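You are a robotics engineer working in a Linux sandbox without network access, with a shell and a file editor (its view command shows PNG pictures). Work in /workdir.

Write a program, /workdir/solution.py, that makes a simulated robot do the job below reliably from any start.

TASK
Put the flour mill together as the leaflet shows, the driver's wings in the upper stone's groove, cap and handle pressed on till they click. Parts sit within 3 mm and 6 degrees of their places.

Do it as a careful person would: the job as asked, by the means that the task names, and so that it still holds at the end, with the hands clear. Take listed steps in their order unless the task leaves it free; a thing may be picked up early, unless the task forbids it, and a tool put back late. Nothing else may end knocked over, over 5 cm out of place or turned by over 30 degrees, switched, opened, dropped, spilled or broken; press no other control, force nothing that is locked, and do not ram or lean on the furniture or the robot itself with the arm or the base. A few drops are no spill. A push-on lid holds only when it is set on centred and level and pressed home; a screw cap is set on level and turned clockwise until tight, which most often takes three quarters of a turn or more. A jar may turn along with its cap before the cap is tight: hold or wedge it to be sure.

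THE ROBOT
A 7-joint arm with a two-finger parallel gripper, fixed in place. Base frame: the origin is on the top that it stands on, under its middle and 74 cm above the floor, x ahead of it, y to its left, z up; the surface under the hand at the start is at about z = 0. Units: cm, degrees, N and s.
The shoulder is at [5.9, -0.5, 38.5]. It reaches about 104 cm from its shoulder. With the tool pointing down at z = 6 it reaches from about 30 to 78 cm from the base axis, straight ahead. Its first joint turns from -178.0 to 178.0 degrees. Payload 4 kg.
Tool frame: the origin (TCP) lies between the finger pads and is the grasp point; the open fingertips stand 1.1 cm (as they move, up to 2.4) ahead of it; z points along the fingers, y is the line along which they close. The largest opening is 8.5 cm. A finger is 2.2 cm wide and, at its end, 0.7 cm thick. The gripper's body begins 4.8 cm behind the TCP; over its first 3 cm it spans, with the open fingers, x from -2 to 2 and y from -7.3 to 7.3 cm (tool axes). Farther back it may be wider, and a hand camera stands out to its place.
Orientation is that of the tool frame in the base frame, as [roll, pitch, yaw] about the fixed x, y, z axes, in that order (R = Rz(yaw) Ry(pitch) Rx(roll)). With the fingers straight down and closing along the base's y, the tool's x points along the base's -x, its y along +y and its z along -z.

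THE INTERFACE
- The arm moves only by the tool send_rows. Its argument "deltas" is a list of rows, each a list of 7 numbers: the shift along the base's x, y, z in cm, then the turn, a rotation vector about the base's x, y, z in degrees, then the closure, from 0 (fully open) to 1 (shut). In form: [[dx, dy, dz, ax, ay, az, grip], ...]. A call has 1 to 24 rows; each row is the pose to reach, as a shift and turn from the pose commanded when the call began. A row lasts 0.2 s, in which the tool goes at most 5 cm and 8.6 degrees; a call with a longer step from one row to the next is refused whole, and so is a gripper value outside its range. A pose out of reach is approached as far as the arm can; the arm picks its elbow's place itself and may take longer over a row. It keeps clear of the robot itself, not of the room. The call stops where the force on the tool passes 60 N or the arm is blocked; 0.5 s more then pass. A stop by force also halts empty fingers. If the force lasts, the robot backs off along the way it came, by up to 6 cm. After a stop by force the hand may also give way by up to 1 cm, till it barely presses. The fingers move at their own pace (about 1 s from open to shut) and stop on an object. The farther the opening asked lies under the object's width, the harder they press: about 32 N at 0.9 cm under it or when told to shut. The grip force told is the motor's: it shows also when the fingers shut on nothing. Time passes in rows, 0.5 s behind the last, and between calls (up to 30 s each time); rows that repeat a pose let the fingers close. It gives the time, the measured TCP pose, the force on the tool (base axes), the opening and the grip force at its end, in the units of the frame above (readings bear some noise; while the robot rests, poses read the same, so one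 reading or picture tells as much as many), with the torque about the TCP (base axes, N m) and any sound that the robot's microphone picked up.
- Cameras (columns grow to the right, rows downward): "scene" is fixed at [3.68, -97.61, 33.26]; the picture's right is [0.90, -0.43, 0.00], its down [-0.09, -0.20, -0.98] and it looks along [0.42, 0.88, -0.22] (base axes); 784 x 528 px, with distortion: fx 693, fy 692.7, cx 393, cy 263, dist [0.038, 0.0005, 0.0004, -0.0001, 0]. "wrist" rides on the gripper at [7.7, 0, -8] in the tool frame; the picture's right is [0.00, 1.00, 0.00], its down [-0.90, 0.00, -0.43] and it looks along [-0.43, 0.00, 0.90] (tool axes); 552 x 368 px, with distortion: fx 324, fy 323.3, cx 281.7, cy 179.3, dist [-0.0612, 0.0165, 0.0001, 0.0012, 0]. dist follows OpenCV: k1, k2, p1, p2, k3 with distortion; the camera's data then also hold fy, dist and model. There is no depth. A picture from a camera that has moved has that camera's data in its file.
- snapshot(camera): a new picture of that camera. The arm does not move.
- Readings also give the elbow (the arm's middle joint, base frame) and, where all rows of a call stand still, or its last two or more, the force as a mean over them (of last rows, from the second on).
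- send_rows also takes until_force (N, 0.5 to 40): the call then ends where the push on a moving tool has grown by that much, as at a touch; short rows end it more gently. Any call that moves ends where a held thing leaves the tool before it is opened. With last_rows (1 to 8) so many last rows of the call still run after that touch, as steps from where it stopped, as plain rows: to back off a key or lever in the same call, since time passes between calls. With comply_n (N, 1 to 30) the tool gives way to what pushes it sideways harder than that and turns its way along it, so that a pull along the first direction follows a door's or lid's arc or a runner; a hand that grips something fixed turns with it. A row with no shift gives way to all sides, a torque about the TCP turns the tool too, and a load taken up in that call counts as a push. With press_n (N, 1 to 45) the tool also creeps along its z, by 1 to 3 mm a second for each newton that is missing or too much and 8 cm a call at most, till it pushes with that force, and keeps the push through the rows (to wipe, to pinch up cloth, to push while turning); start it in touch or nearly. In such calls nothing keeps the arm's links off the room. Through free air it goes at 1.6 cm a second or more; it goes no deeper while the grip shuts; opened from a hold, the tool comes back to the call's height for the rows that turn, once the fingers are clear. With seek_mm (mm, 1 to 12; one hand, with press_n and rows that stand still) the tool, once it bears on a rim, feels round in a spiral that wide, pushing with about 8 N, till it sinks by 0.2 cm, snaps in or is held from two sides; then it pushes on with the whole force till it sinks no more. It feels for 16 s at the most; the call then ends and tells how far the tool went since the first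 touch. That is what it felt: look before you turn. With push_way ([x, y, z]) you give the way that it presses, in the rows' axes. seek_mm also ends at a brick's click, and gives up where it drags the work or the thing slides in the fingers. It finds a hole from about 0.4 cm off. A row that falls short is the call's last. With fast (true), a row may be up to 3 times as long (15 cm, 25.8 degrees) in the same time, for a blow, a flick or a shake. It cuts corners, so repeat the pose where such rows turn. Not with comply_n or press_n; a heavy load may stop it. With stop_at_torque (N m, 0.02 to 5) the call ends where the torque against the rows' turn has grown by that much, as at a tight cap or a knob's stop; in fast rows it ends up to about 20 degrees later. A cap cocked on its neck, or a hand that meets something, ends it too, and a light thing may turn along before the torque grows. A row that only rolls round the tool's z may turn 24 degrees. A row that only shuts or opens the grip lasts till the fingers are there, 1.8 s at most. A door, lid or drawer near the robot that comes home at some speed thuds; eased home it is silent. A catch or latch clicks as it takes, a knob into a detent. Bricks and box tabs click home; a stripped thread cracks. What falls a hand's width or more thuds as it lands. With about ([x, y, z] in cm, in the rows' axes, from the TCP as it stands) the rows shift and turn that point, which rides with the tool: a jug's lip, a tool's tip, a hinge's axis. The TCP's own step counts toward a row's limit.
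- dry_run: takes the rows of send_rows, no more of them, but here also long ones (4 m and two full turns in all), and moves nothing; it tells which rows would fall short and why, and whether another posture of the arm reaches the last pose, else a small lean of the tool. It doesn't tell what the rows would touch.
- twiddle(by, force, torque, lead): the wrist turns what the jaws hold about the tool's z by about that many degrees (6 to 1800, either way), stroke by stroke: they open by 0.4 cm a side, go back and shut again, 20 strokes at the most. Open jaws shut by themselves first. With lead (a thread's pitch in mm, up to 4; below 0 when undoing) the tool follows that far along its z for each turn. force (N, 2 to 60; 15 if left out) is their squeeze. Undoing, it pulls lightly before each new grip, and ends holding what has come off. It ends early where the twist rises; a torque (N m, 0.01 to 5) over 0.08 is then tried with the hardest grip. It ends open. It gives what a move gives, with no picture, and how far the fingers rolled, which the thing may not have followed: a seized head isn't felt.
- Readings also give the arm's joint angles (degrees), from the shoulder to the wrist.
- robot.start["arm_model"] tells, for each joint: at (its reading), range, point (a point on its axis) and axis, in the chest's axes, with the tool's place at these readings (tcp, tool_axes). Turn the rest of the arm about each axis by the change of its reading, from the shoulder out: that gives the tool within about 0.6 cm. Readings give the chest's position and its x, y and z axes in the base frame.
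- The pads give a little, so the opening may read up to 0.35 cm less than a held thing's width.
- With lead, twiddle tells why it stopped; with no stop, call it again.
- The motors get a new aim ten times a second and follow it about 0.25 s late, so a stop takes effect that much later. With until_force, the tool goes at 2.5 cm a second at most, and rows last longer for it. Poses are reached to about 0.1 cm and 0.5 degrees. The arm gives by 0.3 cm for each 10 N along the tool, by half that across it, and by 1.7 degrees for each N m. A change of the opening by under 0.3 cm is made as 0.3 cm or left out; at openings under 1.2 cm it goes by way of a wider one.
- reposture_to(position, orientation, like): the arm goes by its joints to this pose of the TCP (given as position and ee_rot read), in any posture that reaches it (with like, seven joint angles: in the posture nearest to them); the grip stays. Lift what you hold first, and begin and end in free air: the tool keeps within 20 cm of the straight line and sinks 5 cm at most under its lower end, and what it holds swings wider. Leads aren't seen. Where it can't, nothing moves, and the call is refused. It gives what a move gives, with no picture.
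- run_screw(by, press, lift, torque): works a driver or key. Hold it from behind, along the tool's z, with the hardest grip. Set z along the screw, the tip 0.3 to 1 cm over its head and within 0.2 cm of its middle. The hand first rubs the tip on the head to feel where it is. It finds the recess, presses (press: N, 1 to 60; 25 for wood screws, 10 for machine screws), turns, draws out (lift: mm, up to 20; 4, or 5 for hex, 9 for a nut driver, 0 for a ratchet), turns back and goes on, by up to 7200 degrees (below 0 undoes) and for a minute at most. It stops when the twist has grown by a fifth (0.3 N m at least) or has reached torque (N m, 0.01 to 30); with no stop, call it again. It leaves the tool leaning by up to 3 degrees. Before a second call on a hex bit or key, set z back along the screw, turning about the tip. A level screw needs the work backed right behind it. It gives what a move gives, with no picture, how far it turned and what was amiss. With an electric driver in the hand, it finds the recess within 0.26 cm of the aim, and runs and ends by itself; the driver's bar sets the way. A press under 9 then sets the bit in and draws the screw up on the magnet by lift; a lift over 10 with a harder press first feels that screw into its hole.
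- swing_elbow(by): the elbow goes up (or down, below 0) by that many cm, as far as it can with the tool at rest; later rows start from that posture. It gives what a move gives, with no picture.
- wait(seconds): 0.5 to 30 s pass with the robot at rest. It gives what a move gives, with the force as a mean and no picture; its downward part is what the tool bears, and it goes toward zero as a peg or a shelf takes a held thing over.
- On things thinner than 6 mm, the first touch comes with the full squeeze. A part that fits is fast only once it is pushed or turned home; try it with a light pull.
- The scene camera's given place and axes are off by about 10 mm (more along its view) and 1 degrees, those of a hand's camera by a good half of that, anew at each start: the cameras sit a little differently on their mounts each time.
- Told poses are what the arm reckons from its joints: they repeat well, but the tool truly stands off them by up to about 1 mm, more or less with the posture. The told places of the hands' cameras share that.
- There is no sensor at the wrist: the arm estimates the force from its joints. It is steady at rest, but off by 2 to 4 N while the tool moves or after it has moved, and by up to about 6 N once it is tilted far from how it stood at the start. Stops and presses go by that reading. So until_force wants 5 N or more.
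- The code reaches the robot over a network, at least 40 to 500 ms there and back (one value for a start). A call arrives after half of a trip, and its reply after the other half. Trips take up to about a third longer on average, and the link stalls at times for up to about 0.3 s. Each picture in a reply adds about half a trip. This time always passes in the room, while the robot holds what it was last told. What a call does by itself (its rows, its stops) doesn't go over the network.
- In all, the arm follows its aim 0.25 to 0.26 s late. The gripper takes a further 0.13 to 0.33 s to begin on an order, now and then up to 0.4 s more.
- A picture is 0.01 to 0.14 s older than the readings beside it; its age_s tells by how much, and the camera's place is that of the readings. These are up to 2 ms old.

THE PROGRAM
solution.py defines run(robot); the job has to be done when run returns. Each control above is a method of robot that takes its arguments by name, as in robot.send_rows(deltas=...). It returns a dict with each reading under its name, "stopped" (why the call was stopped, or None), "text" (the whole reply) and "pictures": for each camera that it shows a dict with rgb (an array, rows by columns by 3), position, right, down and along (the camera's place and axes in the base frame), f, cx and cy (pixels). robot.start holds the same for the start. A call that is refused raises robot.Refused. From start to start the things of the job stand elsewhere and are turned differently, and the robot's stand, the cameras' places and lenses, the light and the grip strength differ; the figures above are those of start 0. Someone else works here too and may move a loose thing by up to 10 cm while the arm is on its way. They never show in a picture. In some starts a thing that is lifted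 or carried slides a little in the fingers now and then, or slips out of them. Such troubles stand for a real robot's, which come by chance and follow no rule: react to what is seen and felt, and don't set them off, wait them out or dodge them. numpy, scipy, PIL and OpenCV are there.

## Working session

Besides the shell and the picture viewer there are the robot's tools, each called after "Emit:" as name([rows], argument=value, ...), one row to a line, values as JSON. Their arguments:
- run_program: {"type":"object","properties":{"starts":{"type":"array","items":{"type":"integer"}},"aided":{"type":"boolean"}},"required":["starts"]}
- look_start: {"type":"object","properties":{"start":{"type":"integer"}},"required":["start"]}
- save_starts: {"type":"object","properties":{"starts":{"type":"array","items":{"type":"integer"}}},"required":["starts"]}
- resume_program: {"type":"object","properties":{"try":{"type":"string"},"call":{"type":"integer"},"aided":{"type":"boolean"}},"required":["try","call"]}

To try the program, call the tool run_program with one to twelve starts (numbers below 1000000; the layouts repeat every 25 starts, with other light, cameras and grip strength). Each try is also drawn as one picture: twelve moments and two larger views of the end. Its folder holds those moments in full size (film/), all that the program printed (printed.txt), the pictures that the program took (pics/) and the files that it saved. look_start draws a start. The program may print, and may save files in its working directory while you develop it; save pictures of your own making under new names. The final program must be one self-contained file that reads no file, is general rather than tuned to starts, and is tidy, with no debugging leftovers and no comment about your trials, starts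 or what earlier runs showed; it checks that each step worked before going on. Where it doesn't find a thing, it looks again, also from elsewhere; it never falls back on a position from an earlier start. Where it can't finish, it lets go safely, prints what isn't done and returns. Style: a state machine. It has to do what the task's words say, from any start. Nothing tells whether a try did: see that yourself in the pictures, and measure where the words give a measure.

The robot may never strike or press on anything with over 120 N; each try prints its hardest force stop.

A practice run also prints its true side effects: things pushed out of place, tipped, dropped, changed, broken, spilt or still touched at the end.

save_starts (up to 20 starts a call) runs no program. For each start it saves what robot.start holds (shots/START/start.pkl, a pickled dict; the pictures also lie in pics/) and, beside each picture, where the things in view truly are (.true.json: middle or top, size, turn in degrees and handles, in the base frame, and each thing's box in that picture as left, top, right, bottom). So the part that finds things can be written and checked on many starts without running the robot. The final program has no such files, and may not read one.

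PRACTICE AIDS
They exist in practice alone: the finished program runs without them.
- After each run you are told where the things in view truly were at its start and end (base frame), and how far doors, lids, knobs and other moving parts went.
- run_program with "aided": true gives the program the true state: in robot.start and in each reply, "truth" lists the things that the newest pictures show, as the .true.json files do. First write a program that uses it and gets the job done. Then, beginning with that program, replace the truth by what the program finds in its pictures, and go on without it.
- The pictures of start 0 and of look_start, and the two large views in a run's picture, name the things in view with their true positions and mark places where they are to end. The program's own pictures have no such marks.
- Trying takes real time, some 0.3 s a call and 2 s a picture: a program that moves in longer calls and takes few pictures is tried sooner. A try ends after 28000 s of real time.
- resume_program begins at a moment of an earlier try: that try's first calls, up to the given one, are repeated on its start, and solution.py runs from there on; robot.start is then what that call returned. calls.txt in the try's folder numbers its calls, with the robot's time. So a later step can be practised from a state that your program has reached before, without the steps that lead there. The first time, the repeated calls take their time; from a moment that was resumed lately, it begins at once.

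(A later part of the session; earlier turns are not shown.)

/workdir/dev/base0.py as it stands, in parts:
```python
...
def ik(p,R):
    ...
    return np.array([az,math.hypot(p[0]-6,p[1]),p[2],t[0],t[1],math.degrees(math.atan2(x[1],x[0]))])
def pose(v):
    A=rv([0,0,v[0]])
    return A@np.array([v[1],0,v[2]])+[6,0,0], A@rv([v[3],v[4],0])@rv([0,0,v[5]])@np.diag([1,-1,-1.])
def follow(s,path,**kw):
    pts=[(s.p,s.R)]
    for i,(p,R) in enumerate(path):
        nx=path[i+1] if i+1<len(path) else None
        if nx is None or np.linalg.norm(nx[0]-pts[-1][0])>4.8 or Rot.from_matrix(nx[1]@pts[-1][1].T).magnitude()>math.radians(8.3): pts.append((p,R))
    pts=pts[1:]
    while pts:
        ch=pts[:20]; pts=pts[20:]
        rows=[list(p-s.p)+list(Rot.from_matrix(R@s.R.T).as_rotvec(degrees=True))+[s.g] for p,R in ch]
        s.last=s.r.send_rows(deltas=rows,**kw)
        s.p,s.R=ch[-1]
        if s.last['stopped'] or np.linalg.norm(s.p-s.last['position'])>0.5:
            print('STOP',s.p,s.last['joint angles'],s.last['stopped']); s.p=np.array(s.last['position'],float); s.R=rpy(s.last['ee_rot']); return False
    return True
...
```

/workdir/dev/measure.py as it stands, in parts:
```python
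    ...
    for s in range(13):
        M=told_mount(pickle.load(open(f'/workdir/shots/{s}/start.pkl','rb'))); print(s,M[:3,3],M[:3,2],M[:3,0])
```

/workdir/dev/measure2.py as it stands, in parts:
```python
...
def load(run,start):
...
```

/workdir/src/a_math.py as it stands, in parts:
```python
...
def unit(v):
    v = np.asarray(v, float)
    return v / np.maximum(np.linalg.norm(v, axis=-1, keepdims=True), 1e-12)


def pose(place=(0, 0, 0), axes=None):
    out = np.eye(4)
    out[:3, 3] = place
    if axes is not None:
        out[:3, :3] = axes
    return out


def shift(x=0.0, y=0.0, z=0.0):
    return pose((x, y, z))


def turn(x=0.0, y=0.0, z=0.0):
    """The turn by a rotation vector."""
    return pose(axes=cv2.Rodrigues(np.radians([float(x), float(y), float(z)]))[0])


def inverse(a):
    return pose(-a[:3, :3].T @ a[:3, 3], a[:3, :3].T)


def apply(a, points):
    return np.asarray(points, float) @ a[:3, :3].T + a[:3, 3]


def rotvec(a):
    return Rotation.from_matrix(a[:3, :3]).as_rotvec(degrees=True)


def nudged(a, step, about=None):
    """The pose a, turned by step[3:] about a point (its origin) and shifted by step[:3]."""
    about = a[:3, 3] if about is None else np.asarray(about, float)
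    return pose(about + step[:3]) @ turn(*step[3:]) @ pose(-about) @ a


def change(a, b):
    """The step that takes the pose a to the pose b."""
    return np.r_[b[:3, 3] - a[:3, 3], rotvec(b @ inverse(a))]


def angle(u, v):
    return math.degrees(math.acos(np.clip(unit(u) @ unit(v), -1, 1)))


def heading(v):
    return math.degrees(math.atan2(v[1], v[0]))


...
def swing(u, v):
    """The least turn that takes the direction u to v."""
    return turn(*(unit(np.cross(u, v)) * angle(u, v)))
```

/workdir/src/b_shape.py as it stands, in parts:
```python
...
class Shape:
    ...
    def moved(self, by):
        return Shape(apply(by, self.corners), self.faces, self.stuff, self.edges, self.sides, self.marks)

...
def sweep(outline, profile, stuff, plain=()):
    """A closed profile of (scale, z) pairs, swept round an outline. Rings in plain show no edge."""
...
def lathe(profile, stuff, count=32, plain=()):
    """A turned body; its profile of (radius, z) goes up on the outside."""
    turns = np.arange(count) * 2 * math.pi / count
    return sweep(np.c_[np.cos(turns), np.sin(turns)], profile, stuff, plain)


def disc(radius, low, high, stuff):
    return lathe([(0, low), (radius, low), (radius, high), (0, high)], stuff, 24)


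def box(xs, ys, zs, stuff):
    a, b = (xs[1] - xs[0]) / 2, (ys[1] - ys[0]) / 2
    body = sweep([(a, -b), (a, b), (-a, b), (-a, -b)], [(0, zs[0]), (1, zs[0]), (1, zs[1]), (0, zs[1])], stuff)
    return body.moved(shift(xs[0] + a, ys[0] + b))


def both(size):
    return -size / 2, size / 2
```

View /workdir/tmp/m2.png

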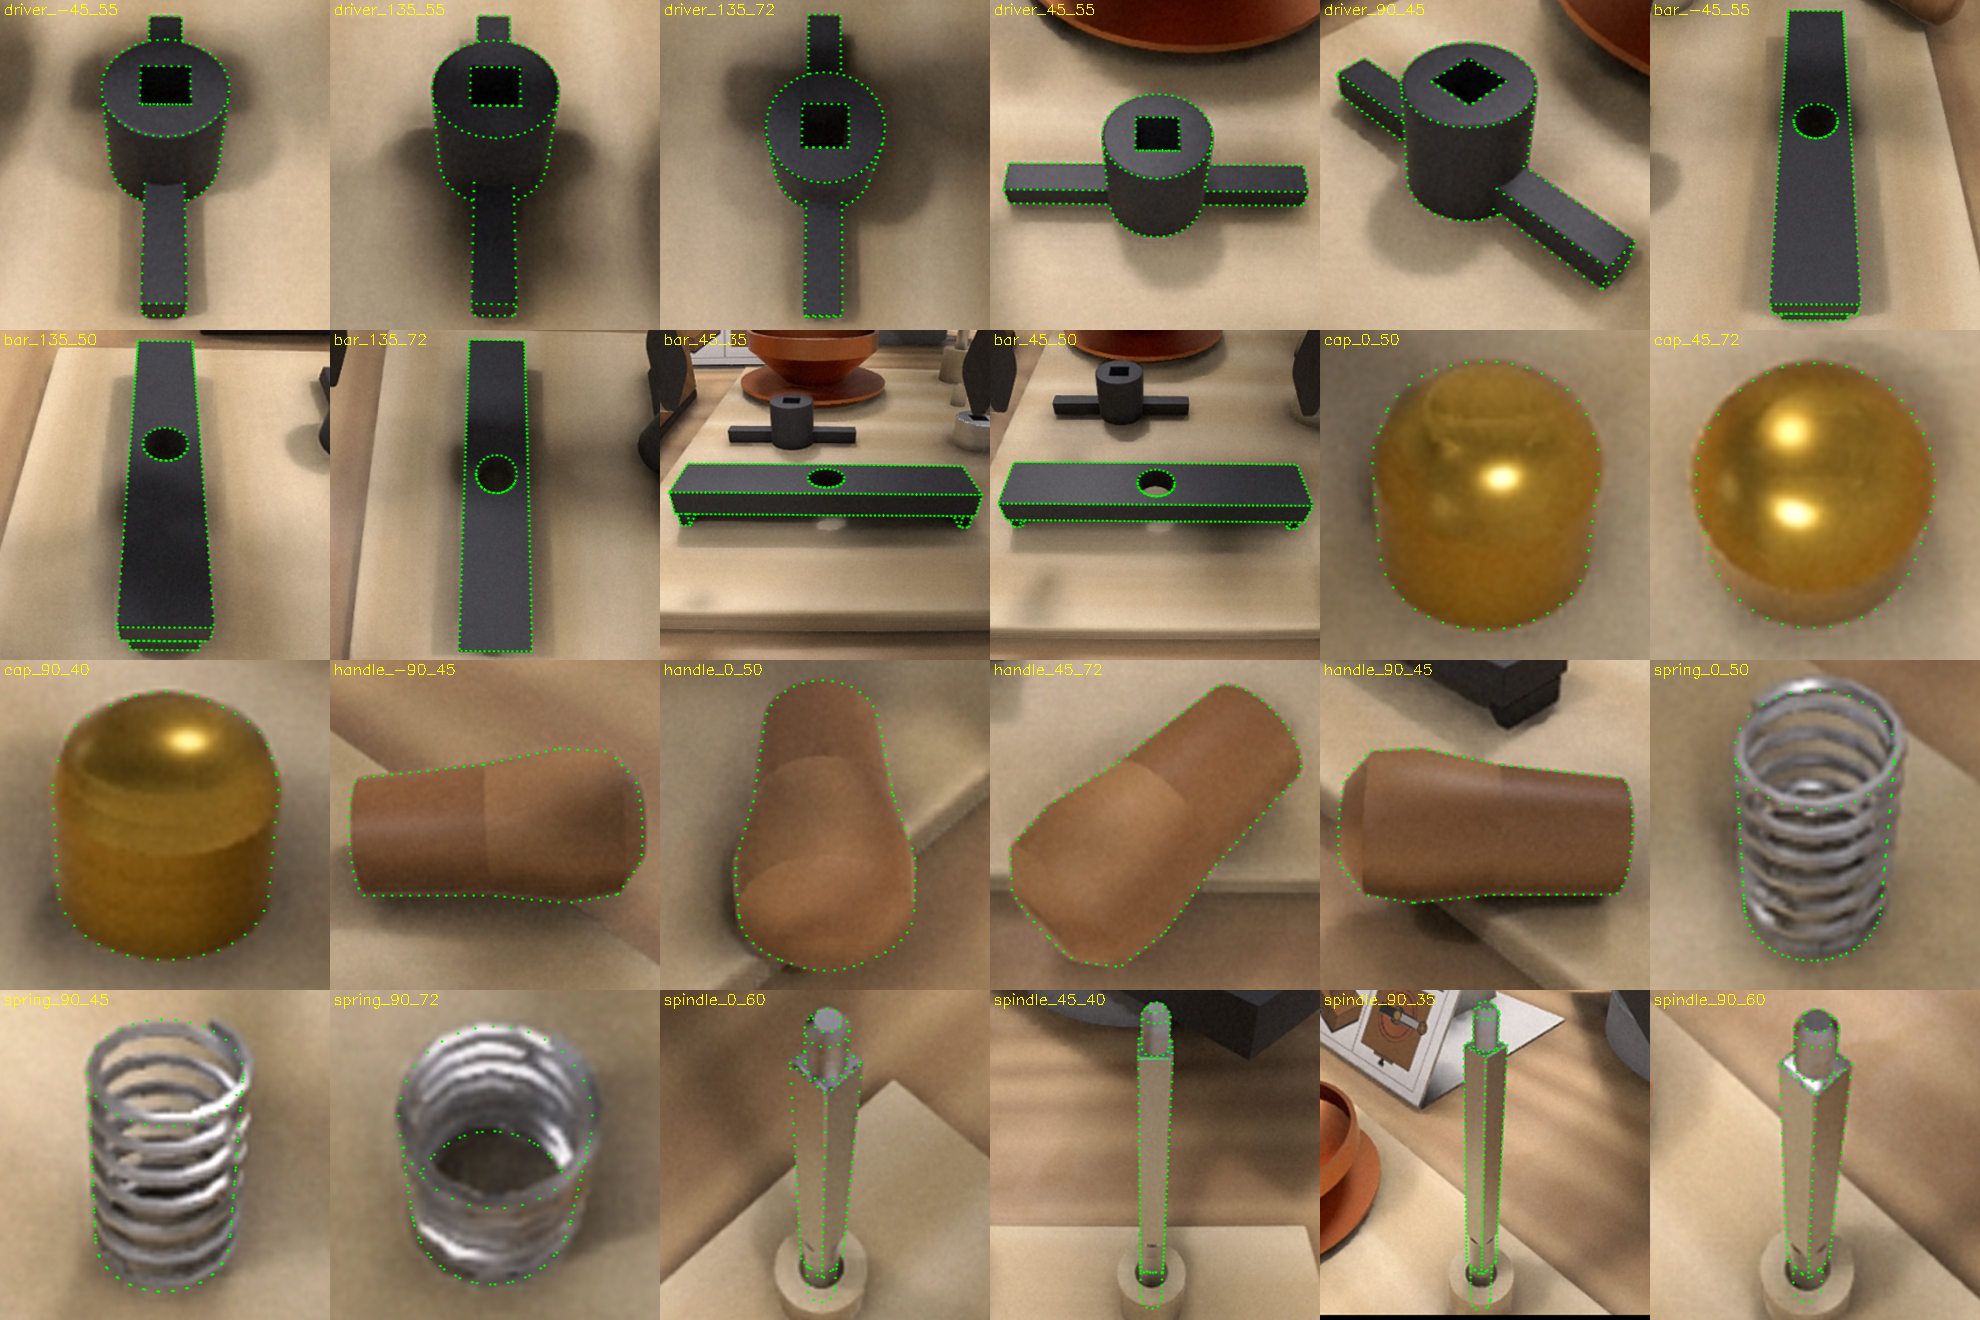

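```bash
cd /workdir
cat > src/c_parts.py <<'E'


# ----------------------------------------------------------------------------
# The kit. Each part's origin is on its axis, at its foot, as it sits in the mill.
# The mill's frame: origin under the bush, x to the right, the drawer at -y.
# ----------------------------------------------------------------------------

WOOD, STEEL, IRON, COPPER, BRASS, GRANITE, SANDSTONE, PINE, OAK, PAPER, MIRROR, TABLE = range(12)
PRINT = 0.01

DECK, BUSH_TOP, FRONT, SILL = 6.2, 7.0, -9.5, 0.7
STONE, GROOVE = 2.2, 0.8
SPINDLE_LENGTH, SHOULDER = 15.5, 14.25
PIN_AT, PIN_TOP = 8.2, 2.9
BOARD = 1.0


def housing_shape():
    bush = lathe([(0.75, DECK), (1.7, DECK), (1.7, 6.58), (1.4, BUSH_TOP), (0.75, BUSH_TOP)], STEEL)
    return (box(both(17), (FRONT, 7), (SILL, DECK), OAK) + box(both(17), (FRONT, 7), (0, SILL), IRON) + bush
            + box(both(2.8), (-5.2, -4.2), (DECK, DECK + PRINT), IRON)
            + box(both(5.65), (FRONT - PRINT, FRONT), (SILL, 4.25), IRON))


def stone_shape(stuff):
    return lathe([(1.8, 0), (5, 0), (5, STONE), (1.8, STONE)], stuff, 48)


def runner_shape():
    half = box((1.8, 5), both(0.9), (STONE, STONE + PRINT), IRON)
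    return stone_shape(SANDSTONE) + half + half.moved(turn(z=180))


def spindle_shape():
    return (lathe([(0, 0), (0.3, 0), (0.5, 0.3), (0.5, 4.2), (0, 4.2)], MIRROR, 16)
            + box(both(0.87), both(0.87), (4.2, SHOULDER), MIRROR)
            + lathe([(0, SHOULDER), (0.35, SHOULDER), (0.35, 15.27), (0.22, SPINDLE_LENGTH), (0, SPINDLE_LENGTH)],
                    STEEL, 16))


def driver_shape():
    return (disc(1.18, 0, 2.4, IRON) + box(both(7.2), both(0.79), (0.2, 0.8), IRON)
            + box(both(0.93), both(0.93), (2.4, 2.4 + PRINT), IRON))


def hopper_shape():
    return lathe([(5.1, 0), (5.3, 0), (5.3, 0.6), (5.85, 0.6), (5.85, 0.8), (2.5, 0.81), (5, 3.3), (5, 4.6),
                  (4.7, 4.6), (4.7, 3.32), (1.98, 0.78), (1.98, 0.6), (5.1, 0.6)], COPPER, 40)


def bar_shape():
    foot = box((5.33, 5.7), both(1.75), (0, 0.7), IRON)
    return (box(both(11.4), both(2.2), (0.7, 1.7), IRON) + disc(0.71, 1.7, 1.7 + PRINT, IRON)
            + foot + foot.moved(turn(z=180)))


def crank_shape():
    pin = lathe([(0, 0.8), (0.39, 0.8), (0.39, 2.6), (0.26, PIN_TOP), (0, PIN_TOP)], STEEL, 16)
    return (disc(1.17, 0, 1.58, STEEL) + box((0.6, 9.2), both(1.55), (0, 0.8), STEEL) + pin.moved(shift(PIN_AT))
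            + box(both(0.93), both(0.93), (1.58, 1.58 + PRINT), IRON))


def drawer_shape():
    walls = sweep([(1, -1), (1, 1), (-1, 1), (-1, -1)],
                  [(0, 0), (1, 0), (1, 3.17), (0.5, 3.17), (0.5, 0.4), (0, 0.4)], WOOD)
    side, inner = np.sign(walls.corners[:, :2]), np.abs(walls.corners[:, :1]) < 1
    walls.corners[:, :2] = side * (np.array([2.8, 3.9]) - inner * np.where(side < 0, [0.38, PRINT], 0.38))
    knob = lathe([(0, 0.56), (0.48, 0.56), (0.48, 1.3), (0.88, 1.3), (0.88, 2.1), (0.7, 2.3), (0, 2.3)], IRON, 20)
    return (walls.moved(shift(y=3.9)) + box(both(6.6), (-0.56, 0), (0, 3.68), WOOD)
            + knob.moved(shift(z=2) @ turn(x=90)))


SHAPES = {
    "housing": housing_shape(),
    "bed stone": stone_shape(GRANITE),
    "runner stone": runner_shape(),
    "spindle": spindle_shape(),
    "driver": driver_shape(),
    "spring": lathe([(0.86, 0), (1.04, 0), (1.04, 3.15), (0.86, 3.15)], STEEL, 24),
    "hoop": lathe([(5.39, 0), (5.85, 0), (5.85, 5.4), (5.39, 5.4)], WOOD, 48),
    "hopper": hopper_shape(),
    "bar": bar_shape(),
    "crank": crank_shape(),
    "cap": lathe([(0, 0), (1.09, 0), (1.09, 1.35), (0.99, 1.66), (0.57, 2), (0, 2)], BRASS, plain=(2, 3, 4)),
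    "handle": lathe([(0, 0), (1, 0), (1.1, 2.12), (1.3, 3.4), (1.2, 4.2), (0.74, 4.6), (0, 4.6)], WOOD,
                    plain=(2, 3, 4, 5)),
    "drawer": drawer_shape(),
    "board": box(both(28), both(30), (0, BOARD), PINE),
}
E
cat > src/f_kin.py <<'E'


# ----------------------------------------------------------------------------
# The arm's reach and the hand's bulk
# ----------------------------------------------------------------------------

SHOULDER_AT = np.array([6.0, 0.0, 38.48])
UPPER_ARM, FOREARM, WRIST_TO_TCP = 42.08, 31.44, 30.95
FARTHEST, NEAREST = 73.0, 25.2
FULL_OPENING = 8.52
DOWN = np.diag([1.0, -1.0, -1.0, 1.0])


def joints_for(tool):
    """The joint angles with the elbow up, or None out of reach."""
    wrist = tool[:3, 3] - WRIST_TO_TCP * tool[:3, 2] - SHOULDER_AT
    span = math.sqrt(wrist @ wrist)
    if not NEAREST - 0.3 < span < FARTHEST + 0.2:
        return None
    elbow = math.acos((span ** 2 - UPPER_ARM ** 2 - FOREARM ** 2) / (2 * UPPER_ARM * FOREARM))
    lean = (math.atan2(math.hypot(wrist[0], wrist[1]), wrist[2])
            - math.atan2(FOREARM * math.sin(elbow), UPPER_ARM + FOREARM * math.cos(elbow)))
    base = heading(wrist)
    m = (turn(y=-math.degrees(lean + elbow)) @ turn(z=-base) @ tool)[:3, :3] * (-1, -1, 1)
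    return np.array([base, math.degrees(lean), 0.0, math.degrees(elbow), -heading(m[:, 2]),
                     angle(m[:, 2], Z), -heading((-m[2, 0], m[2, 1]))])


def strain(tool):
    """How near the pose is to the arm's limits: 0 at ease, infinite beyond them."""
    q = joints_for(tool)
    if q is None or abs(q[4]) > 115 or not 10 < q[5] < 114 or abs(q[6]) > 168:
        return math.inf
    over = ((28 - q[3]) / 15, (q[3] - 135) / 10, (abs(q[4]) - 70) / 40, (22 - q[5]) / 12, (q[5] - 102) / 12,
            (abs(q[6]) - 125) / 35)
    return sum(max(v, 0) ** 2 for v in over)


def stance(tool):
    """A pose as x, y, z, the tool's tilt about the arm's radial and side axes, and its spin."""
    bearing = heading(tool[:3, 3] - SHOULDER_AT)
    local = turn(z=-bearing) @ tool
    tilt = swing(-Z, local[:3, 2])
    return np.r_[tool[:3, 3], rotvec(tilt)[:2], heading((inverse(tilt) @ local)[:3, 0])]


def from_stance(s):
    return pose(s[:3]) @ turn(z=heading(s[:3] - SHOULDER_AT)) @ turn(s[3], s[4]) @ turn(z=s[5]) @ DOWN


def within_reach(tool):
    """The pose, leant about the TCP just as far as the wrist needs to get there."""
    arm = tool[:3, 3] - SHOULDER_AT
    span = np.linalg.norm(arm - WRIST_TO_TCP * tool[:3, 2])
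    allowed = min(max(span, NEAREST), FARTHEST)
    if allowed == span:
        return tool
    far = np.linalg.norm(arm)
    wanted = math.acos(np.clip((far ** 2 + WRIST_TO_TCP ** 2 - allowed ** 2) / (2 * far * WRIST_TO_TCP), -1, 1))
    by = unit(np.cross(tool[:3, 2], arm)) * (angle(tool[:3, 2], arm) - math.degrees(wanted))
    return nudged(tool, np.r_[0, 0, 0, by])


def fingertip(opening):
    """How far the fingertips stand ahead of the TCP."""
    return math.sqrt(5.715 ** 2 - (0.5 * opening - 0.6) ** 2) - 3.29


def finger_boxes(opening):
    """The moving part of the hand, as (low, high) corners in the tool's frame."""
    inner, tip = opening / 2, fingertip(opening)
    one = np.array([[(-1.1, inner, tip - 1.3), (1.1, inner + 0.75, tip)],
                    [(-1.1, inner, tip - 3.75), (1.1, inner + 1.3, tip - 1.3)],
                    [(-1.9, inner, tip - 5.5), (1.9, inner + 3.1, tip - 3.75)],
                    [(-2.0, inner * 0.6, -4.81), (2.0, min(inner + 4.5, 7.4), max(tip - 5.5, -4.8))]])
    other = one.copy()
    other[:, :, 1] = -one[:, ::-1, 1]
    return np.r_[one, other]


BODY_BOXES = np.array([[(-2.0, -7.4, -9.5), (2.0, 7.4, -4.8)],
                       [(-3.8, -4.3, -26.0), (3.8, 4.3, -7.0)],
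                       [(3.5, -1.7, -12.0), (10.2, 1.7, -6.0)],
                       [(-5.9, -2.2, -11.5), (-3.0, 2.2, -6.0)],
                       [(3.0, -5.0, -17.0), (8.6, 5.0, -10.8)],
                       [(-5.5, -6.0, -36.5), (5.5, 6.0, -22.0)]])
BOX_CORNERS = np.array([(i, j, k) for i in (0, 1) for j in (0, 1) for k in (0, 1)])


def corners_of(boxes):
    return np.where(BOX_CORNERS, boxes[:, None, 1], boxes[:, None, 0]).reshape(-1, 3)


def box_gaps(points, boxes):
    """For each box, the distance of the nearest point; below zero inside it."""
    if not len(points):
        return np.full(len(boxes), 99.0)
    out = np.maximum(boxes[:, None, 0] - points, points - boxes[:, None, 1])
    return (np.sqrt((np.maximum(out, 0) ** 2).sum(2)) + np.minimum(out.max(2), 0)).min(1)


def hand_shape(opening):
    boxes = finger_boxes(opening)
    parts = [box(*b.T, IRON) for b in boxes[[0, 1, 2, 4, 5, 6]] + np.array([[-0.06], [0.06]])]
    return sum(parts[1:], parts[0])
E
cat > dev/rec.py <<'E'

import pickle, time
class Rec:
    """dev proxy: logs calls, keeps pictures with readings"""
    def __init__(s,robot):
        s._r=robot; s.start=robot.start; s.Refused=robot.Refused; s.n=0; s.last=robot.start; s.log=open('log.txt','w'); s.tag=''; s.truth={t['name']:t for t in robot.start.get('truth',[])}; s.pic=None
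    def __getattr__(s,name):
        f=getattr(s._r,name)
        def call(**kw):
            o=f(**kw); s.n+=1
            for t in o.get('truth',[]) or []: s.truth[t['name']]=t
            if name=='snapshot':
                d={k:v for k,v in s.last.items() if k not in('pictures','truth','text')}; d['pictures']=o['pictures']; d['truth']=o.get('truth'); d['tag']=s.tag
                pickle.dump(d,open(f's{s.n:04d}.pkl','wb')); s.pic=s.n
                s.log.write(f'  [{s.n}] snap\n')
            elif name!='dry_run':
                s.last=o; extra=[l for l in o['text'].split('\n') if l.split(':')[0] not in ('t','position','ee_rot','contact_force','wrist_torque','grip_width','grasp_force','joint angles','elbow','chest position','chest axes',"joints allow a turn about the tool's z of")]
                kk={k:(np.round(v,2).tolist() if k!='deltas' else (len(v),np.round(v[-1],2).tolist())) for k,v in kw.items()}
                s.log.write(f"  [{s.n}] {name if name!='send_rows' else ''} {kk} t={o['t']} p={o['position']} F={o['contact_force']} w={o['grip_width']} g={o['grasp_force']} q={[round(a) for a in o['joint angles']]} {o['stopped'] or ''} {extra or ''}\n")
            s.log.flush()
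            return o
        return call
REC=[None]
def dbg(*a):
    t=' '.join(str(np.round(x,2)) if isinstance(x,(np.ndarray,float,np.floating)) else str(x) for x in a)
    if REC[0]: REC[0].log.write(t+'\n'); REC[0].log.flush()
    elif VERBOSE: print(t)
VERBOSE=False
np.set_printoptions(precision=2,suppress=True,linewidth=200)
E
cat > dev/ex3.py <<'E'
def tool_of(r): return pose(r['position'],Rotation.from_euler('xyz',r['ee_rot'],degrees=True).as_matrix())
NOM=pose([7.68,0.01,-8.1],turn(y=-25.5)[:3,:3]@np.array([[0,-1,0],[1,0,0],[0,0,1.]]))
def run(robot):
    r=REC[0]=Rec(robot)
    def go(goal,zs=34):
        cur=tool_of(r.last); a=stance(cur); b=stance(goal); q=r.last['joint angles']
        a[5]+=360*round((q[6]-a[5])/360)
        a1=a.copy();a1[2]=max(zs,a[2]); b1=b.copy(); b1[2]=max(zs,b[2])
        path=[within_reach(from_stance(u+(v-u)*t)) for u,v in((a,a1),(a1,b1),(b1,b)) for t in np.linspace(0,1,120)[1:]]
        pts=[cur]
        for i,p in enumerate(path):
            c=change(pts[-1],path[i+1]) if i+1<len(path) else None
            if c is None or np.linalg.norm(c[:3])>4.7 or np.linalg.norm(c[3:])>8.2: pts.append(p)
        pts=pts[1:]
        while pts:
            ch=pts[:20];pts=pts[20:]
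            r.send_rows(deltas=[[float(x) for x in change(cur,p)]+[0.] for p in ch]); cur=ch[-1]
    def aim(target,dist,t0,t1,spin):
        s=np.r_[target,t0,t1,spin]
        for _ in range(4):
            T=from_stance(s); cam=T@NOM; s[:3]+=target-(cam[:3,3]+cam[:3,2]*dist)
        return from_stance(s)
    def snap(tag): r.tag=tag; r.snapshot(camera='wrist')
    H=r.truth['flour mill housing']; Hp=pose([*H['centre'][:2],0])@turn(z=H['yaw'])@shift(y=1.25)
    for az in (-40,0,40):
        t=apply(turn(z=az),[60,0,0])+[6,0,0]; T=aim(t,58,0,-28,0); dbg(az,strain(T),T[:3,3]); go(T); snap('fan')
    c=apply(Hp,[0,-2,5])
    for t0,t1,sp,d in((0,-15,0,30),(0,0,70,24),(-15,10,130,27),(0,10,0,22),(15,10,-130,27),(0,0,-70,24)):
        T=aim(c,d,t0,t1,sp); dbg('cal',strain(T),T[:3,3]); go(T,26); snap('cal')
    for x,y in((-22,0),(-38,0),(22,0),(38,0)):
        c=apply(Hp,[x,y,1])
        for side in (-1,1):
            best=min(((strain(T)+abs(angle((T@NOM)[:3,2],-Z)-20)/10+abs(sp-side*60)/60+abs(t0)/50,i,T) for i,(t0,t1,sp) in enumerate((a,b,s) for a in(-15,0,15) for b in range(-60,30,10) for s in range(-120,121,30)) for T in [aim(c,40,t0,t1,sp)] if T[2,3]>29),key=lambda v:v[0])
            dbg('mid',best[0],best[2][:3,3]); go(best[2],32); snap('mid')
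E
cat src/a_math.py src/b_shape.py src/c_parts.py src/d_view.py src/f_kin.py dev/rec.py dev/ex3.py > solution.py; python3 - <<'E'
exec(open('/workdir/solution.py').read())
import pickle
for s in (1,4,9,5):
    d=pickle.load(open(f'/workdir/shots/{s}/start.pkl','rb')); T=tool_of(d); print(d['joint angles'],joints_for(T),stance(T),change(T,from_stance(stance(T))))
T=from_stance(np.array([50,10,10,20,-15,40.])); exec(open('/workdir/dev/base0.py').read().split('def pose(v)')[0]); print(joints_for(T),ik(T[:3,3],T[:3,:3]))
print([round(fingertip(w),2) for w in (0,1,2.3,3.3,5.6,8.52)], stance(within_reach(from_stance(np.array([90,0,3,0,0,0.])))))
E
```

```text
[-48.5, 14.0, 3.6, 103.8, -1.0, 62.3, -127.7] [ -51.14   14.08    0.    103.66   -0.     62.26 -128.96] [  29.88  -29.64   33.71    0.      0.   -128.96] [ 0.  0.  0. -0.  0. -0.]
[45.3, 34.0, -6.8, 80.6, 4.1, 65.7, 127.4] [ 49.47  33.66   0.    80.8   -0.    65.54 130.53] [ 39.75  39.48  29.54   0.     0.   130.53] [ 0.  0.  0. -0. -0.  0.]
[55.0, 17.9, -5.1, 95.9, 1.7, 66.3, 119.4] [ 59.06  17.69   0.    96.     0.    66.31 120.94] [ 27.38  35.66  34.99   0.     0.   120.94] [ 0.  0.  0.  0. -0. -0.]
[-22.3, 20.0, -50.1, 102.0, 16.6, 65.9, 147.0] [ 15.73  13.19   0.   103.19  -0.03  63.72 164.28] [ 42.3   10.24  34.53   0.03   0.1  164.25] [0. 0. 0. 0. 0. 0.]
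[ -2.88  45.07   0.   118.44 -74.3   24.16 126.59] [ -2.88  45.07   0.   118.44 -74.3   24.16 126.59]
[2.39, 2.42, 2.4, 2.33, 1.98, 1.1] [ 90.     0.     3.     0.   -21.42   0.  ]
```

Emit:
run_program(starts=[0,1,2,3,4,6,7,8,9,11], aided=true)

```text
start 0: the program ran to its end; ended at 73 s after 36 calls; force stops 0; side effects: none; picture: runs/009_start0/film.png
truly, at the start (base frame, cm): flour mill housing middle [51.8, -12.3, 3.5], turned 39.0 degrees; bed stone middle [39.0, -34.7, 2.1], turned 135.0 degrees; runner stone middle [29.1, -43.5, 2.1], turned 49.0 degrees; wooden hoop middle [15.0, -24.5, 3.4], turned -156.0 degrees; flour drawer middle [31.4, -20.1, 2.9], turned 120.0 degrees; spindle middle [67.5, 19.4, 8.8], turned 45.0 degrees; winged driver middle [70.4, -5.1, 2.2], turned -32.0 degrees; short spring middle [83.7, 9.4, 2.6], turned 114.0 degrees; hopper middle [60.8, 7.8, 3.3], turned 45.0 degrees; bearing bar middle [77.5, -1.9, 1.5], turned -76.0 degrees; mill crank middle [77.8, 9.9, 2.5], turned 45.0 degrees; crank handle middle [87.8, 3.3, 2.1], turned -103.0 degrees; spindle cap middle [74.8, 14.7, 2.0], turned 37.0 degrees; flour mill leaflet middle [34.4, 11.0, 13.3], turned 45.0 degrees; hopper board middle [71.1, 7.4, 1.9], turned 45.0 degrees
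truly, at the end (base frame, cm): flour mill housing middle [51.8, -12.3, 3.5], turned 39.0 degrees; bed stone middle [39.0, -34.7, 2.1], turned 135.0 degrees; runner stone middle [29.1, -43.5, 2.1], turned 49.0 degrees; wooden hoop middle [15.0, -24.5, 3.4], turned -156.0 degrees; flour drawer middle [31.4, -20.1, 2.9], turned 120.0 degrees; spindle middle [67.5, 19.4, 8.8], turned 45.0 degrees; winged driver middle [70.4, -5.1, 2.2], turned -32.0 degrees; short spring middle [83.7, 9.4, 2.6], turned 114.0 degrees; hopper middle [60.8, 7.8, 3.3], turned 45.0 degrees; bearing bar middle [77.5, -1.9, 1.5], turned -76.0 degrees; mill crank middle [77.8, 9.9, 2.5], turned 45.0 degrees; crank handle middle [87.8, 3.3, 2.1], turned -103.0 degrees; spindle cap middle [74.8, 14.7, 2.0], turned 37.0 degrees; hopper board middle [71.1, 7.4, 1.9], turned 45.0 degrees

start 1: the program ran to its end; ended at 71 s after 35 calls; force stops 0; side effects: none; picture: runs/009_start1/film.png
truly, at the start (base frame, cm): flour mill housing middle [50.2, -11.1, 3.5], turned 40.0 degrees; bed stone middle [44.4, -33.4, 2.1], turned 41.0 degrees; runner stone middle [35.0, -48.3, 2.1], turned -171.0 degrees; wooden hoop middle [16.4, -26.4, 3.5], turned 159.0 degrees; flour drawer middle [33.2, -20.6, 2.9], turned -39.0 degrees; spindle middle [67.5, 19.4, 8.8], turned 45.0 degrees; winged driver middle [77.4, -2.4, 2.2], turned 153.0 degrees; short spring middle [76.0, 14.1, 2.6], turned -51.0 degrees; hopper middle [60.8, 7.8, 3.3], turned 45.0 degrees; bearing bar middle [71.5, -8.1, 1.5], turned 164.0 degrees; mill crank middle [89.9, 1.2, 1.0], turned 45.0 degrees; crank handle middle [81.0, 3.2, 3.3], turned 45.0 degrees; spindle cap middle [73.2, 9.8, 2.0],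 turned -178.0 degrees; millstone board middle [33.6, -31.6, 0.5], turned 41.0 degrees
truly, at the end (base frame, cm): flour mill housing middle [50.2, -11.1, 3.5], turned 40.0 degrees; bed stone middle [44.4, -33.4, 2.1], turned 41.0 degrees; runner stone middle [35.0, -48.3, 2.1], turned -171.0 degrees; wooden hoop middle [16.4, -26.4, 3.5], turned 159.0 degrees; flour drawer middle [33.2, -20.6, 2.9], turned -39.0 degrees; spindle middle [67.5, 19.4, 8.8], turned 45.0 degrees; winged driver middle [77.4, -2.4, 2.2], turned 153.0 degrees; short spring middle [76.0, 14.1, 2.6], turned -51.0 degrees; hopper middle [60.8, 7.8, 3.3], turned 45.0 degrees; bearing bar middle [71.5, -8.1, 1.5], turned 164.0 degrees; mill crank middle [89.9, 1.2, 1.0], turned 45.0 degrees; crank handle middle [81.0, 3.2, 3.3], turned 45.0 degrees; spindle cap middle [73.2, 9.8, 2.0], turned -178.0 degrees; hopper board middle [71.1, 7.4, 1.9], turned 45.0 degrees; flour mill leaflet middle [37.3, 15.4, 13.3], turned 41.0 degrees

start 2: the program ran to its end; ended at 69 s after 36 calls; force stops 0; side effects: none; picture: runs/009_start2/film.png
truly, at the start (base frame, cm): flour mill housing middle [53.6, -11.7, 3.5], turned 49.0 degrees; bed stone middle [48.0, -32.6, 2.1], turned -168.0 degrees; runner stone middle [29.7, -42.8, 2.1], turned -53.0 degrees; wooden hoop middle [16.5, -22.4, 3.4], turned -32.0 degrees; flour drawer middle [36.0, -20.3, 2.9], turned 37.0 degrees; spindle middle [67.5, 19.4, 8.8], turned 45.0 degrees; winged driver middle [67.5, -0.4, 2.2], turned 45.0 degrees; short spring middle [78.1, 6.0, 2.6], turned 117.0 degrees; hopper middle [60.8, 7.8, 3.3], turned 45.0 degrees; bearing bar middle [73.8, -4.0, 1.9], turned 45.0 degrees; mill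 crank middle [81.1, 11.6, 2.5], turned 147.0 degrees; crank handle middle [71.2, 10.2, 2.2], turned 46.0 degrees; spindle cap middle [87.5, 4.8, 2.0], turned 24.0 degrees; millstone board middle [33.9, -29.9, 0.5], turned 37.0 degrees; flour mill leaflet middle [34.0, 11.5, 13.3], turned 43.0 degrees; hopper board middle [71.1, 7.4, 1.9], turned 45.0 degrees
truly, at the end (base frame, cm): flour mill housing middle [53.6, -11.7, 3.5], turned 49.0 degrees; bed stone middle [48.0, -32.6, 2.1], turned -168.0 degrees; runner stone middle [29.7, -42.8, 2.1], turned -53.0 degrees; wooden hoop middle [16.5, -22.4, 3.4], turned -32.0 degrees; flour drawer middle [36.0, -20.3, 2.9], turned 37.0 degrees; spindle middle [67.5, 19.4, 8.8], turned 45.0 degrees; winged driver middle [67.5, -0.4, 2.2], turned 45.0 degrees; short spring middle [78.1, 6.0, 2.6], turned 117.0 degrees; hopper middle [60.8, 7.8, 3.3], turned 45.0 degrees; bearing bar middle [73.8, -4.0, 1.9], turned 45.0 degrees; mill crank middle [81.1, 11.6, 2.5], turned 147.0 degrees; crank handle middle [71.2, 10.2, 2.2], turned 46.0 degrees; spindle cap middle [87.5, 4.8, 2.0], turned 24.0 degrees; hopper board middle [71.1, 7.4, 1.9], turned 45.0 degrees

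start 3: the program ran to its end; ended at 66 s after 35 calls; force stops 0; side effects: none; picture: runs/009_start3/film.png
truly, at the start (base frame, cm): flour mill housing middle [55.7, 6.2, 3.5], turned 135.0 degrees; bed stone middle [76.5, -4.1, 2.1], turned 145.0 degrees; runner stone middle [87.5, -21.1, 2.1], turned -93.0 degrees; wooden hoop middle [67.3, -29.5, 3.7], turned -44.0 degrees; flour drawer middle [61.9, -10.7, 2.9], turned -55.0 degrees; spindle middle [23.4, 17.4, 8.8], turned 138.0 degrees; winged driver middle [46.2, 17.1, 2.2], turned 162.0 degrees; short spring middle [38.1, 29.2, 2.6], turned -97.0 degrees; hopper middle [35.4, 11.3, 3.3], turned 138.0 degrees; bearing bar middle [42.5, 25.1, 1.9], turned 50.0 degrees; mill crank middle [32.3, 28.1, 2.5], turned 138.0 degrees; crank handle middle [26.0, 26.6, 2.2], turned -160.0 degrees; spindle cap middle [43.0, 36.5, 1.4], turned 73.0 degrees; flour mill leaflet middle [33.1, -17.4, 13.3], turned 136.0 degrees; hopper board middle [35.2, 21.6, 1.9], turned 138.0 degrees; millstone board middle [72.5, -15.9, 0.5], turned 135.0 degrees
truly, at the end (base frame, cm): flour mill housing middle [55.7, 6.2, 3.5], turned 135.0 degrees; bed stone middle [76.5, -4.1, 2.1], turned 145.0 degrees; runner stone middle [87.5, -21.1, 2.1], turned -93.0 degrees; wooden hoop middle [67.3, -29.5, 3.7], turned -44.0 degrees; flour drawer middle [61.9, -10.7, 2.9], turned -55.0 degrees; spindle middle [23.4, 17.4, 8.8], turned 138.0 degrees; winged driver middle [46.2, 17.1, 2.2], turned 162.0 degrees; short spring middle [38.1, 29.2, 2.6], turned -97.0 degrees; hopper middle [35.4, 11.3, 3.3], turned 138.0 degrees; bearing bar middle [42.5, 25.1, 1.9], turned 50.0 degrees; mill crank middle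 [32.3, 28.1, 2.5], turned 138.0 degrees; crank handle middle [26.0, 26.6, 2.2], turned -160.0 degrees; spindle cap middle [43.0, 36.5, 1.4], turned 73.0 degrees; hopper board middle [35.2, 21.6, 1.9], turned 138.0 degrees

start 4: the program ran to its end; ended at 64 s after 35 calls; force stops 0; side effects: none; picture: runs/009_start4/film.png
truly, at the start (base frame, cm): flour mill housing middle [57.0, 8.3, 3.5], turned 132.0 degrees; bed stone middle [77.2, 3.6, 2.1], turned -85.0 degrees; runner stone middle [95.3, -12.1, 1.9], turned 129.0 degrees; wooden hoop middle [76.2, -24.2, 3.7], turned 54.0 degrees; flour drawer middle [66.4, -9.2, 2.9], turned -54.0 degrees; spindle middle [26.5, 21.6, 8.8], turned 135.0 degrees; winged driver middle [45.7, 23.1, 2.2], turned 68.0 degrees; short spring middle [35.4, 26.3, 2.6], turned -6.0 degrees; hopper middle [38.2, 14.8, 3.3], turned 135.0 degrees; bearing bar middle [50.0, 27.8, 1.9], turned 135.0 degrees; mill crank middle [36.0, 31.8, 2.5], turned 135.0 degrees; crank handle middle [41.6, 49.4, 1.2], turned -83.0 degrees; spindle cap middle [30.2, 28.2, 2.0], turned 122.0 degrees; hopper board middle [38.5, 25.1, 1.9], turned 135.0 degrees
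truly, at the end (base frame, cm): flour mill housing middle [57.0, 8.3, 3.5], turned 132.0 degrees; bed stone middle [77.2, 3.6, 2.1], turned -85.0 degrees; runner stone middle [95.3, -12.1, 1.9], turned 129.0 degrees; wooden hoop middle [76.2, -24.2, 3.7], turned 54.0 degrees; flour drawer middle [66.4, -9.2, 2.9], turned -54.0 degrees; spindle middle [26.5, 21.6, 8.8], turned 135.0 degrees; winged driver middle [45.7, 23.1, 2.2], turned 68.0 degrees; short spring middle [35.4, 26.3, 2.6], turned -6.0 degrees; hopper middle [38.2, 14.8, 3.3], turned 135.0 degrees; bearing bar middle [50.0, 27.8, 1.9], turned 135.0 degrees; mill crank middle [36.0, 31.8, 2.5], turned 135.0 degrees; crank handle middle [41.6, 49.4, 1.2], turned -83.0 degrees; spindle cap middle [30.2, 28.2, 2.0], turned 122.0 degrees; hopper board middle [38.5, 25.1, 1.9], turned 135.0 degrees

start 6: the program ran to its end; ended at 65 s after 34 calls; force stops 0; side effects: none; picture: runs/009_start6/film.png
truly, at the start (base frame, cm): flour mill housing middle [53.8, 2.9, 3.5], turned 135.0 degrees; bed stone middle [72.4, -3.0, 2.1], turned -56.0 degrees; runner stone middle [90.4, -16.0, 2.1], turned 7.0 degrees; wooden hoop middle [76.8, -25.2, 3.7], turned 157.0 degrees; flour drawer middle [60.9, -12.6, 2.9], turned 89.0 degrees; spindle middle [23.0, 18.0, 8.8], turned 135.0 degrees; winged driver middle [42.8, 18.0, 2.2], turned 135.0 degrees; short spring middle [28.2, 27.7, 2.6], turned -75.0 degrees; hopper middle [34.6, 11.3, 3.3], turned 135.0 degrees; bearing bar middle [49.5, 21.0, 1.4], turned 141.0 degrees; mill crank middle [40.9, 39.3, 2.1], turned 164.0 degrees; crank handle middle [45.6, 34.7, 1.6], turned 102.0 degrees; spindle cap middle [33.9, 32.4,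 2.0], turned 89.0 degrees; flour mill leaflet middle [38.7, -22.6, 13.3], turned 134.0 degrees; millstone board middle [73.6, -14.6, 0.5], turned 129.0 degrees
truly, at the end (base frame, cm): flour mill housing middle [53.8, 2.9, 3.5], turned 135.0 degrees; bed stone middle [72.4, -3.0, 2.1], turned -56.0 degrees; runner stone middle [90.4, -16.0, 2.1], turned 7.0 degrees; wooden hoop middle [76.8, -25.2, 3.7], turned 157.0 degrees; flour drawer middle [60.9, -12.6, 2.9], turned 89.0 degrees; spindle middle [23.0, 18.0, 8.8], turned 135.0 degrees; winged driver middle [42.8, 18.0, 2.2], turned 135.0 degrees; short spring middle [28.2, 27.7, 2.6], turned -75.0 degrees; hopper middle [34.6, 11.3, 3.3], turned 135.0 degrees; bearing bar middle [49.5, 21.0, 1.4], turned 141.0 degrees; mill crank middle [40.9, 39.3, 2.1], turned 164.0 degrees; crank handle middle [45.6, 34.7, 1.6], turned 102.0 degrees; spindle cap middle [33.9, 32.4, 2.0], turned 89.0 degrees; hopper board middle [35.0, 21.6, 1.9], turned 135.0 degrees

start 7: the program ran to its end; ended at 65 s after 34 calls; force stops 0; side effects: none; picture: runs/009_start7/film.png
truly, at the start (base frame, cm): flour mill housing middle [53.3, 11.3, 3.5], turned 131.0 degrees; bed stone middle [76.9, 6.6, 2.1], turned 106.0 degrees; runner stone middle [88.1, -2.1, 2.0], turned 138.0 degrees; wooden hoop middle [71.5, -28.5, 3.3], turned 108.0 degrees; flour drawer middle [62.6, -3.1, 2.9], turned -146.0 degrees; spindle middle [23.0, 25.1, 8.8], turned 135.0 degrees; winged driver middle [42.8, 25.1, 2.2], turned 135.0 degrees; short spring middle [28.3, 34.5, 2.6], turned -44.0 degrees; hopper middle [32.4, 20.2, 3.3], turned -56.0 degrees; bearing bar middle [49.4, 32.7, 1.9], turned 138.0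 degrees; mill crank middle [37.3, 34.4, 2.5], turned 48.0 degrees; crank handle middle [44.7, 46.0, 1.2], turned -12.0 degrees; spindle cap middle [39.0, 30.1, 2.0], turned 132.0 degrees; flour mill leaflet middle [34.0, -9.1, 13.3], turned 134.0 degrees; millstone board middle [72.5, -8.8, 0.5], turned 135.0 degrees
truly, at the end (base frame, cm): flour mill housing middle [53.3, 11.3, 3.5], turned 131.0 degrees; bed stone middle [76.9, 6.6, 2.1], turned 106.0 degrees; runner stone middle [88.1, -2.1, 2.0], turned 138.0 degrees; wooden hoop middle [71.5, -28.5, 3.3], turned 108.0 degrees; flour drawer middle [62.6, -3.1, 2.9], turned -146.0 degrees; spindle middle [23.0, 25.1, 8.8], turned 135.0 degrees; winged driver middle [42.8, 25.1, 2.2], turned 135.0 degrees; short spring middle [28.3, 34.5, 2.6], turned -44.0 degrees; hopper middle [32.4, 20.2, 3.3], turned -56.0 degrees; bearing bar middle [49.4, 32.7, 1.9], turned 138.0 degrees; mill crank middle [37.3, 34.4, 2.5], turned 48.0 degrees; crank handle middle [44.7, 46.0, 1.2], turned -12.0 degrees; spindle cap middle [39.0, 30.1, 2.0], turned 132.0 degrees; hopper board middle [35.0, 28.6, 1.9], turned 135.0 degrees

start 8: the program ran to its end; ended at 82 s after 34 calls; force stops 0; side effects: none; picture: runs/009_start8/film.png
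truly, at the start (base frame, cm): flour mill housing middle [58.1, 7.8, 3.5], turned 137.0 degrees; bed stone middle [74.3, 0.2, 2.1], turned 135.0 degrees; runner stone middle [90.4, -9.7, 2.1], turned 136.0 degrees; wooden hoop middle [81.2, -26.9, 3.7], turned -124.0 degrees; flour drawer middle [63.1, -12.9, 2.9], turned -117.0 degrees; spindle middle [26.5, 21.6, 8.8], turned 135.0 degrees; winged driver middle [48.4, 19.5, 2.2], turned 105.0 degrees; short spring middle [40.2, 25.1, 2.6], turned 32.0 degrees; hopper middle [38.2, 14.9, 3.3], turned 135.0 degrees; bearing bar middle [53.9, 30.3, 1.9], turned -51.0 degrees; mill crank middle [36.0, 31.8, 2.5], turned 135.0 degrees; crank handle middle [43.2, 43.2, 1.7], turned 93.0 degrees; spindle cap middle [45.7, 38.6, 2.0], turned -116.0 degrees; flour mill leaflet middle [36.1, -12.6, 13.3], turned 133.0 degrees; millstone board middle [76.5, -14.0, 0.5], turned 136.0 degrees
truly, at the end (base frame, cm): flour mill housing middle [58.1, 7.8, 3.5], turned 137.0 degrees; bed stone middle [74.3, 0.2, 2.1], turned 135.0 degrees; runner stone middle [90.4, -9.7, 2.1], turned 136.0 degrees; wooden hoop middle [81.2, -26.9, 3.7], turned -124.0 degrees; flour drawer middle [63.1, -12.9, 2.9], turned -117.0 degrees; spindle middle [26.5, 21.6, 8.8], turned 135.0 degrees; winged driver middle [48.4, 19.5, 2.2], turned 105.0 degrees; short spring middle [40.2, 25.1, 2.6], turned 32.0 degrees; hopper middle [38.2, 14.9, 3.3], turned 135.0 degrees; bearing bar middle [53.9, 30.3, 1.9], turned -51.0 degrees; mill crank middle [36.0, 31.8, 2.5], turned 135.0 degrees; crank handle middle [43.2, 43.2, 1.7], turned 93.0 degrees; spindle cap middle [45.7, 38.6, 2.0], turned -116.0 degrees; hopper board middle [38.5, 25.1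, 1.9], turned 135.0 degrees

start 9: the program ran to its end; ended at 83 s after 35 calls; force stops 0; side effects: none; picture: runs/009_start9/film.png
truly, at the start (base frame, cm): flour mill housing middle [51.2, 10.3, 3.5], turned 138.0 degrees; bed stone middle [76.0, 4.4, 2.1], turned 31.0 degrees; runner stone middle [92.4, -8.9, 1.9], turned 29.0 degrees; wooden hoop middle [74.9, -17.5, 3.7], turned -137.0 degrees; flour drawer middle [62.2, -7.3, 2.9], turned 134.0 degrees; spindle middle [23.0, 25.1, 8.8], turned 135.0 degrees; winged driver middle [42.9, 30.3, 2.2], turned 151.0 degrees; short spring middle [33.1, 29.0, 2.6], turned -17.0 degrees; hopper middle [34.6, 18.4, 3.3], turned 135.0 degrees; bearing bar middle [53.7, 28.0, 1.4], turned -30.0 degrees; mill crank middle [27.5, 34.6, 2.5], turned 73.0 degrees; crank handle middle [39.6, 41.1, 2.2], turned -40.0 degrees; spindle cap middle [40.4, 47.0, 1.0], turned 97.0 degrees; hopper board middle [35.0, 28.6, 1.9], turned 135.0 degrees
truly, at the end (base frame, cm): flour mill housing middle [51.2, 10.3, 3.5], turned 138.0 degrees; bed stone middle [76.0, 4.4, 2.1], turned 31.0 degrees; runner stone middle [92.4, -8.9, 1.9], turned 29.0 degrees; wooden hoop middle [74.9, -17.5, 3.7], turned -137.0 degrees; flour drawer middle [62.2, -7.3, 2.9], turned 134.0 degrees; spindle middle [23.0, 25.1, 8.8], turned 135.0 degrees; winged driver middle [42.9, 30.3, 2.2], turned 151.0 degrees; short spring middle [33.1, 29.0, 2.6], turned -17.0 degrees; hopper middle [34.6, 18.4, 3.3], turned 135.0 degrees; bearing bar middle [53.7, 28.0, 1.4], turned -30.0 degrees; mill crank middle [27.5, 34.6, 2.5], turned 73.0 degrees; crank handle middle [39.6, 41.1, 2.2], turned -40.0 degrees; spindle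 cap middle [40.4, 47.0, 1.0], turned 97.0 degrees; hopper board middle [35.0, 28.6, 1.9], turned 135.0 degrees

start 11: the program ran to its end; ended at 72 s after 35 calls; force stops 0; side effects: none; picture: runs/009_start11/film.png
truly, at the start (base frame, cm): flour mill housing middle [52.4, -11.3, 3.5], turned 45.0 degrees; bed stone middle [44.5, -33.7, 2.1], turned -116.0 degrees; runner stone middle [25.6, -42.5, 2.1], turned -170.0 degrees; wooden hoop middle [17.9, -25.0, 3.6], turned 133.0 degrees; flour drawer middle [32.2, -16.5, 2.9], turned 112.0 degrees; spindle middle [67.5, 19.4, 8.8], turned 45.0 degrees; winged driver middle [67.7, 14.6, 2.2], turned -136.0 degrees; short spring middle [71.1, 13.1, 2.6], turned 45.0 degrees; hopper middle [59.3, 5.4, 3.3], turned -36.0 degrees; bearing bar middle [71.2, -6.4, 1.9], turned -15.0 degrees; mill crank middle [77.8, 9.9, 2.5], turned 45.0 degrees; crank handle middle [74.9, 17.3, 2.2], turned -178.0 degrees; spindle cap middle [85.7, -1.7, 1.0], turned -168.0 degrees; millstone board middle [33.2, -31.2, 0.5], turned 48.0 degrees
truly, at the end (base frame, cm): flour mill housing middle [52.4, -11.3, 3.5], turned 45.0 degrees; bed stone middle [44.5, -33.7, 2.1], turned -116.0 degrees; runner stone middle [25.6, -42.5, 2.1], turned -170.0 degrees; wooden hoop middle [17.9, -25.0, 3.6], turned 133.0 degrees; flour drawer middle [32.2, -16.5, 2.9], turned 112.0 degrees; spindle middle [67.5, 19.4, 8.8], turned 45.0 degrees; winged driver middle [67.7, 14.6, 2.2], turned -136.0 degrees; short spring middle [71.1, 13.1, 2.6], turned 45.0 degrees; hopper middle [59.3, 5.4, 3.3], turned -36.0 degrees; bearing bar middle [71.2, -6.4, 1.9], turned -15.0 degrees; mill crank middle [77.8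, 9.9, 2.5], turned 45.0 degrees; crank handle middle [74.9, 17.3, 2.2], turned -178.0 degrees; spindle cap middle [85.7, -1.7, 1.0], turned -168.0 degrees; hopper board middle [71.1, 7.4, 1.9], turned 45.0 degrees
```

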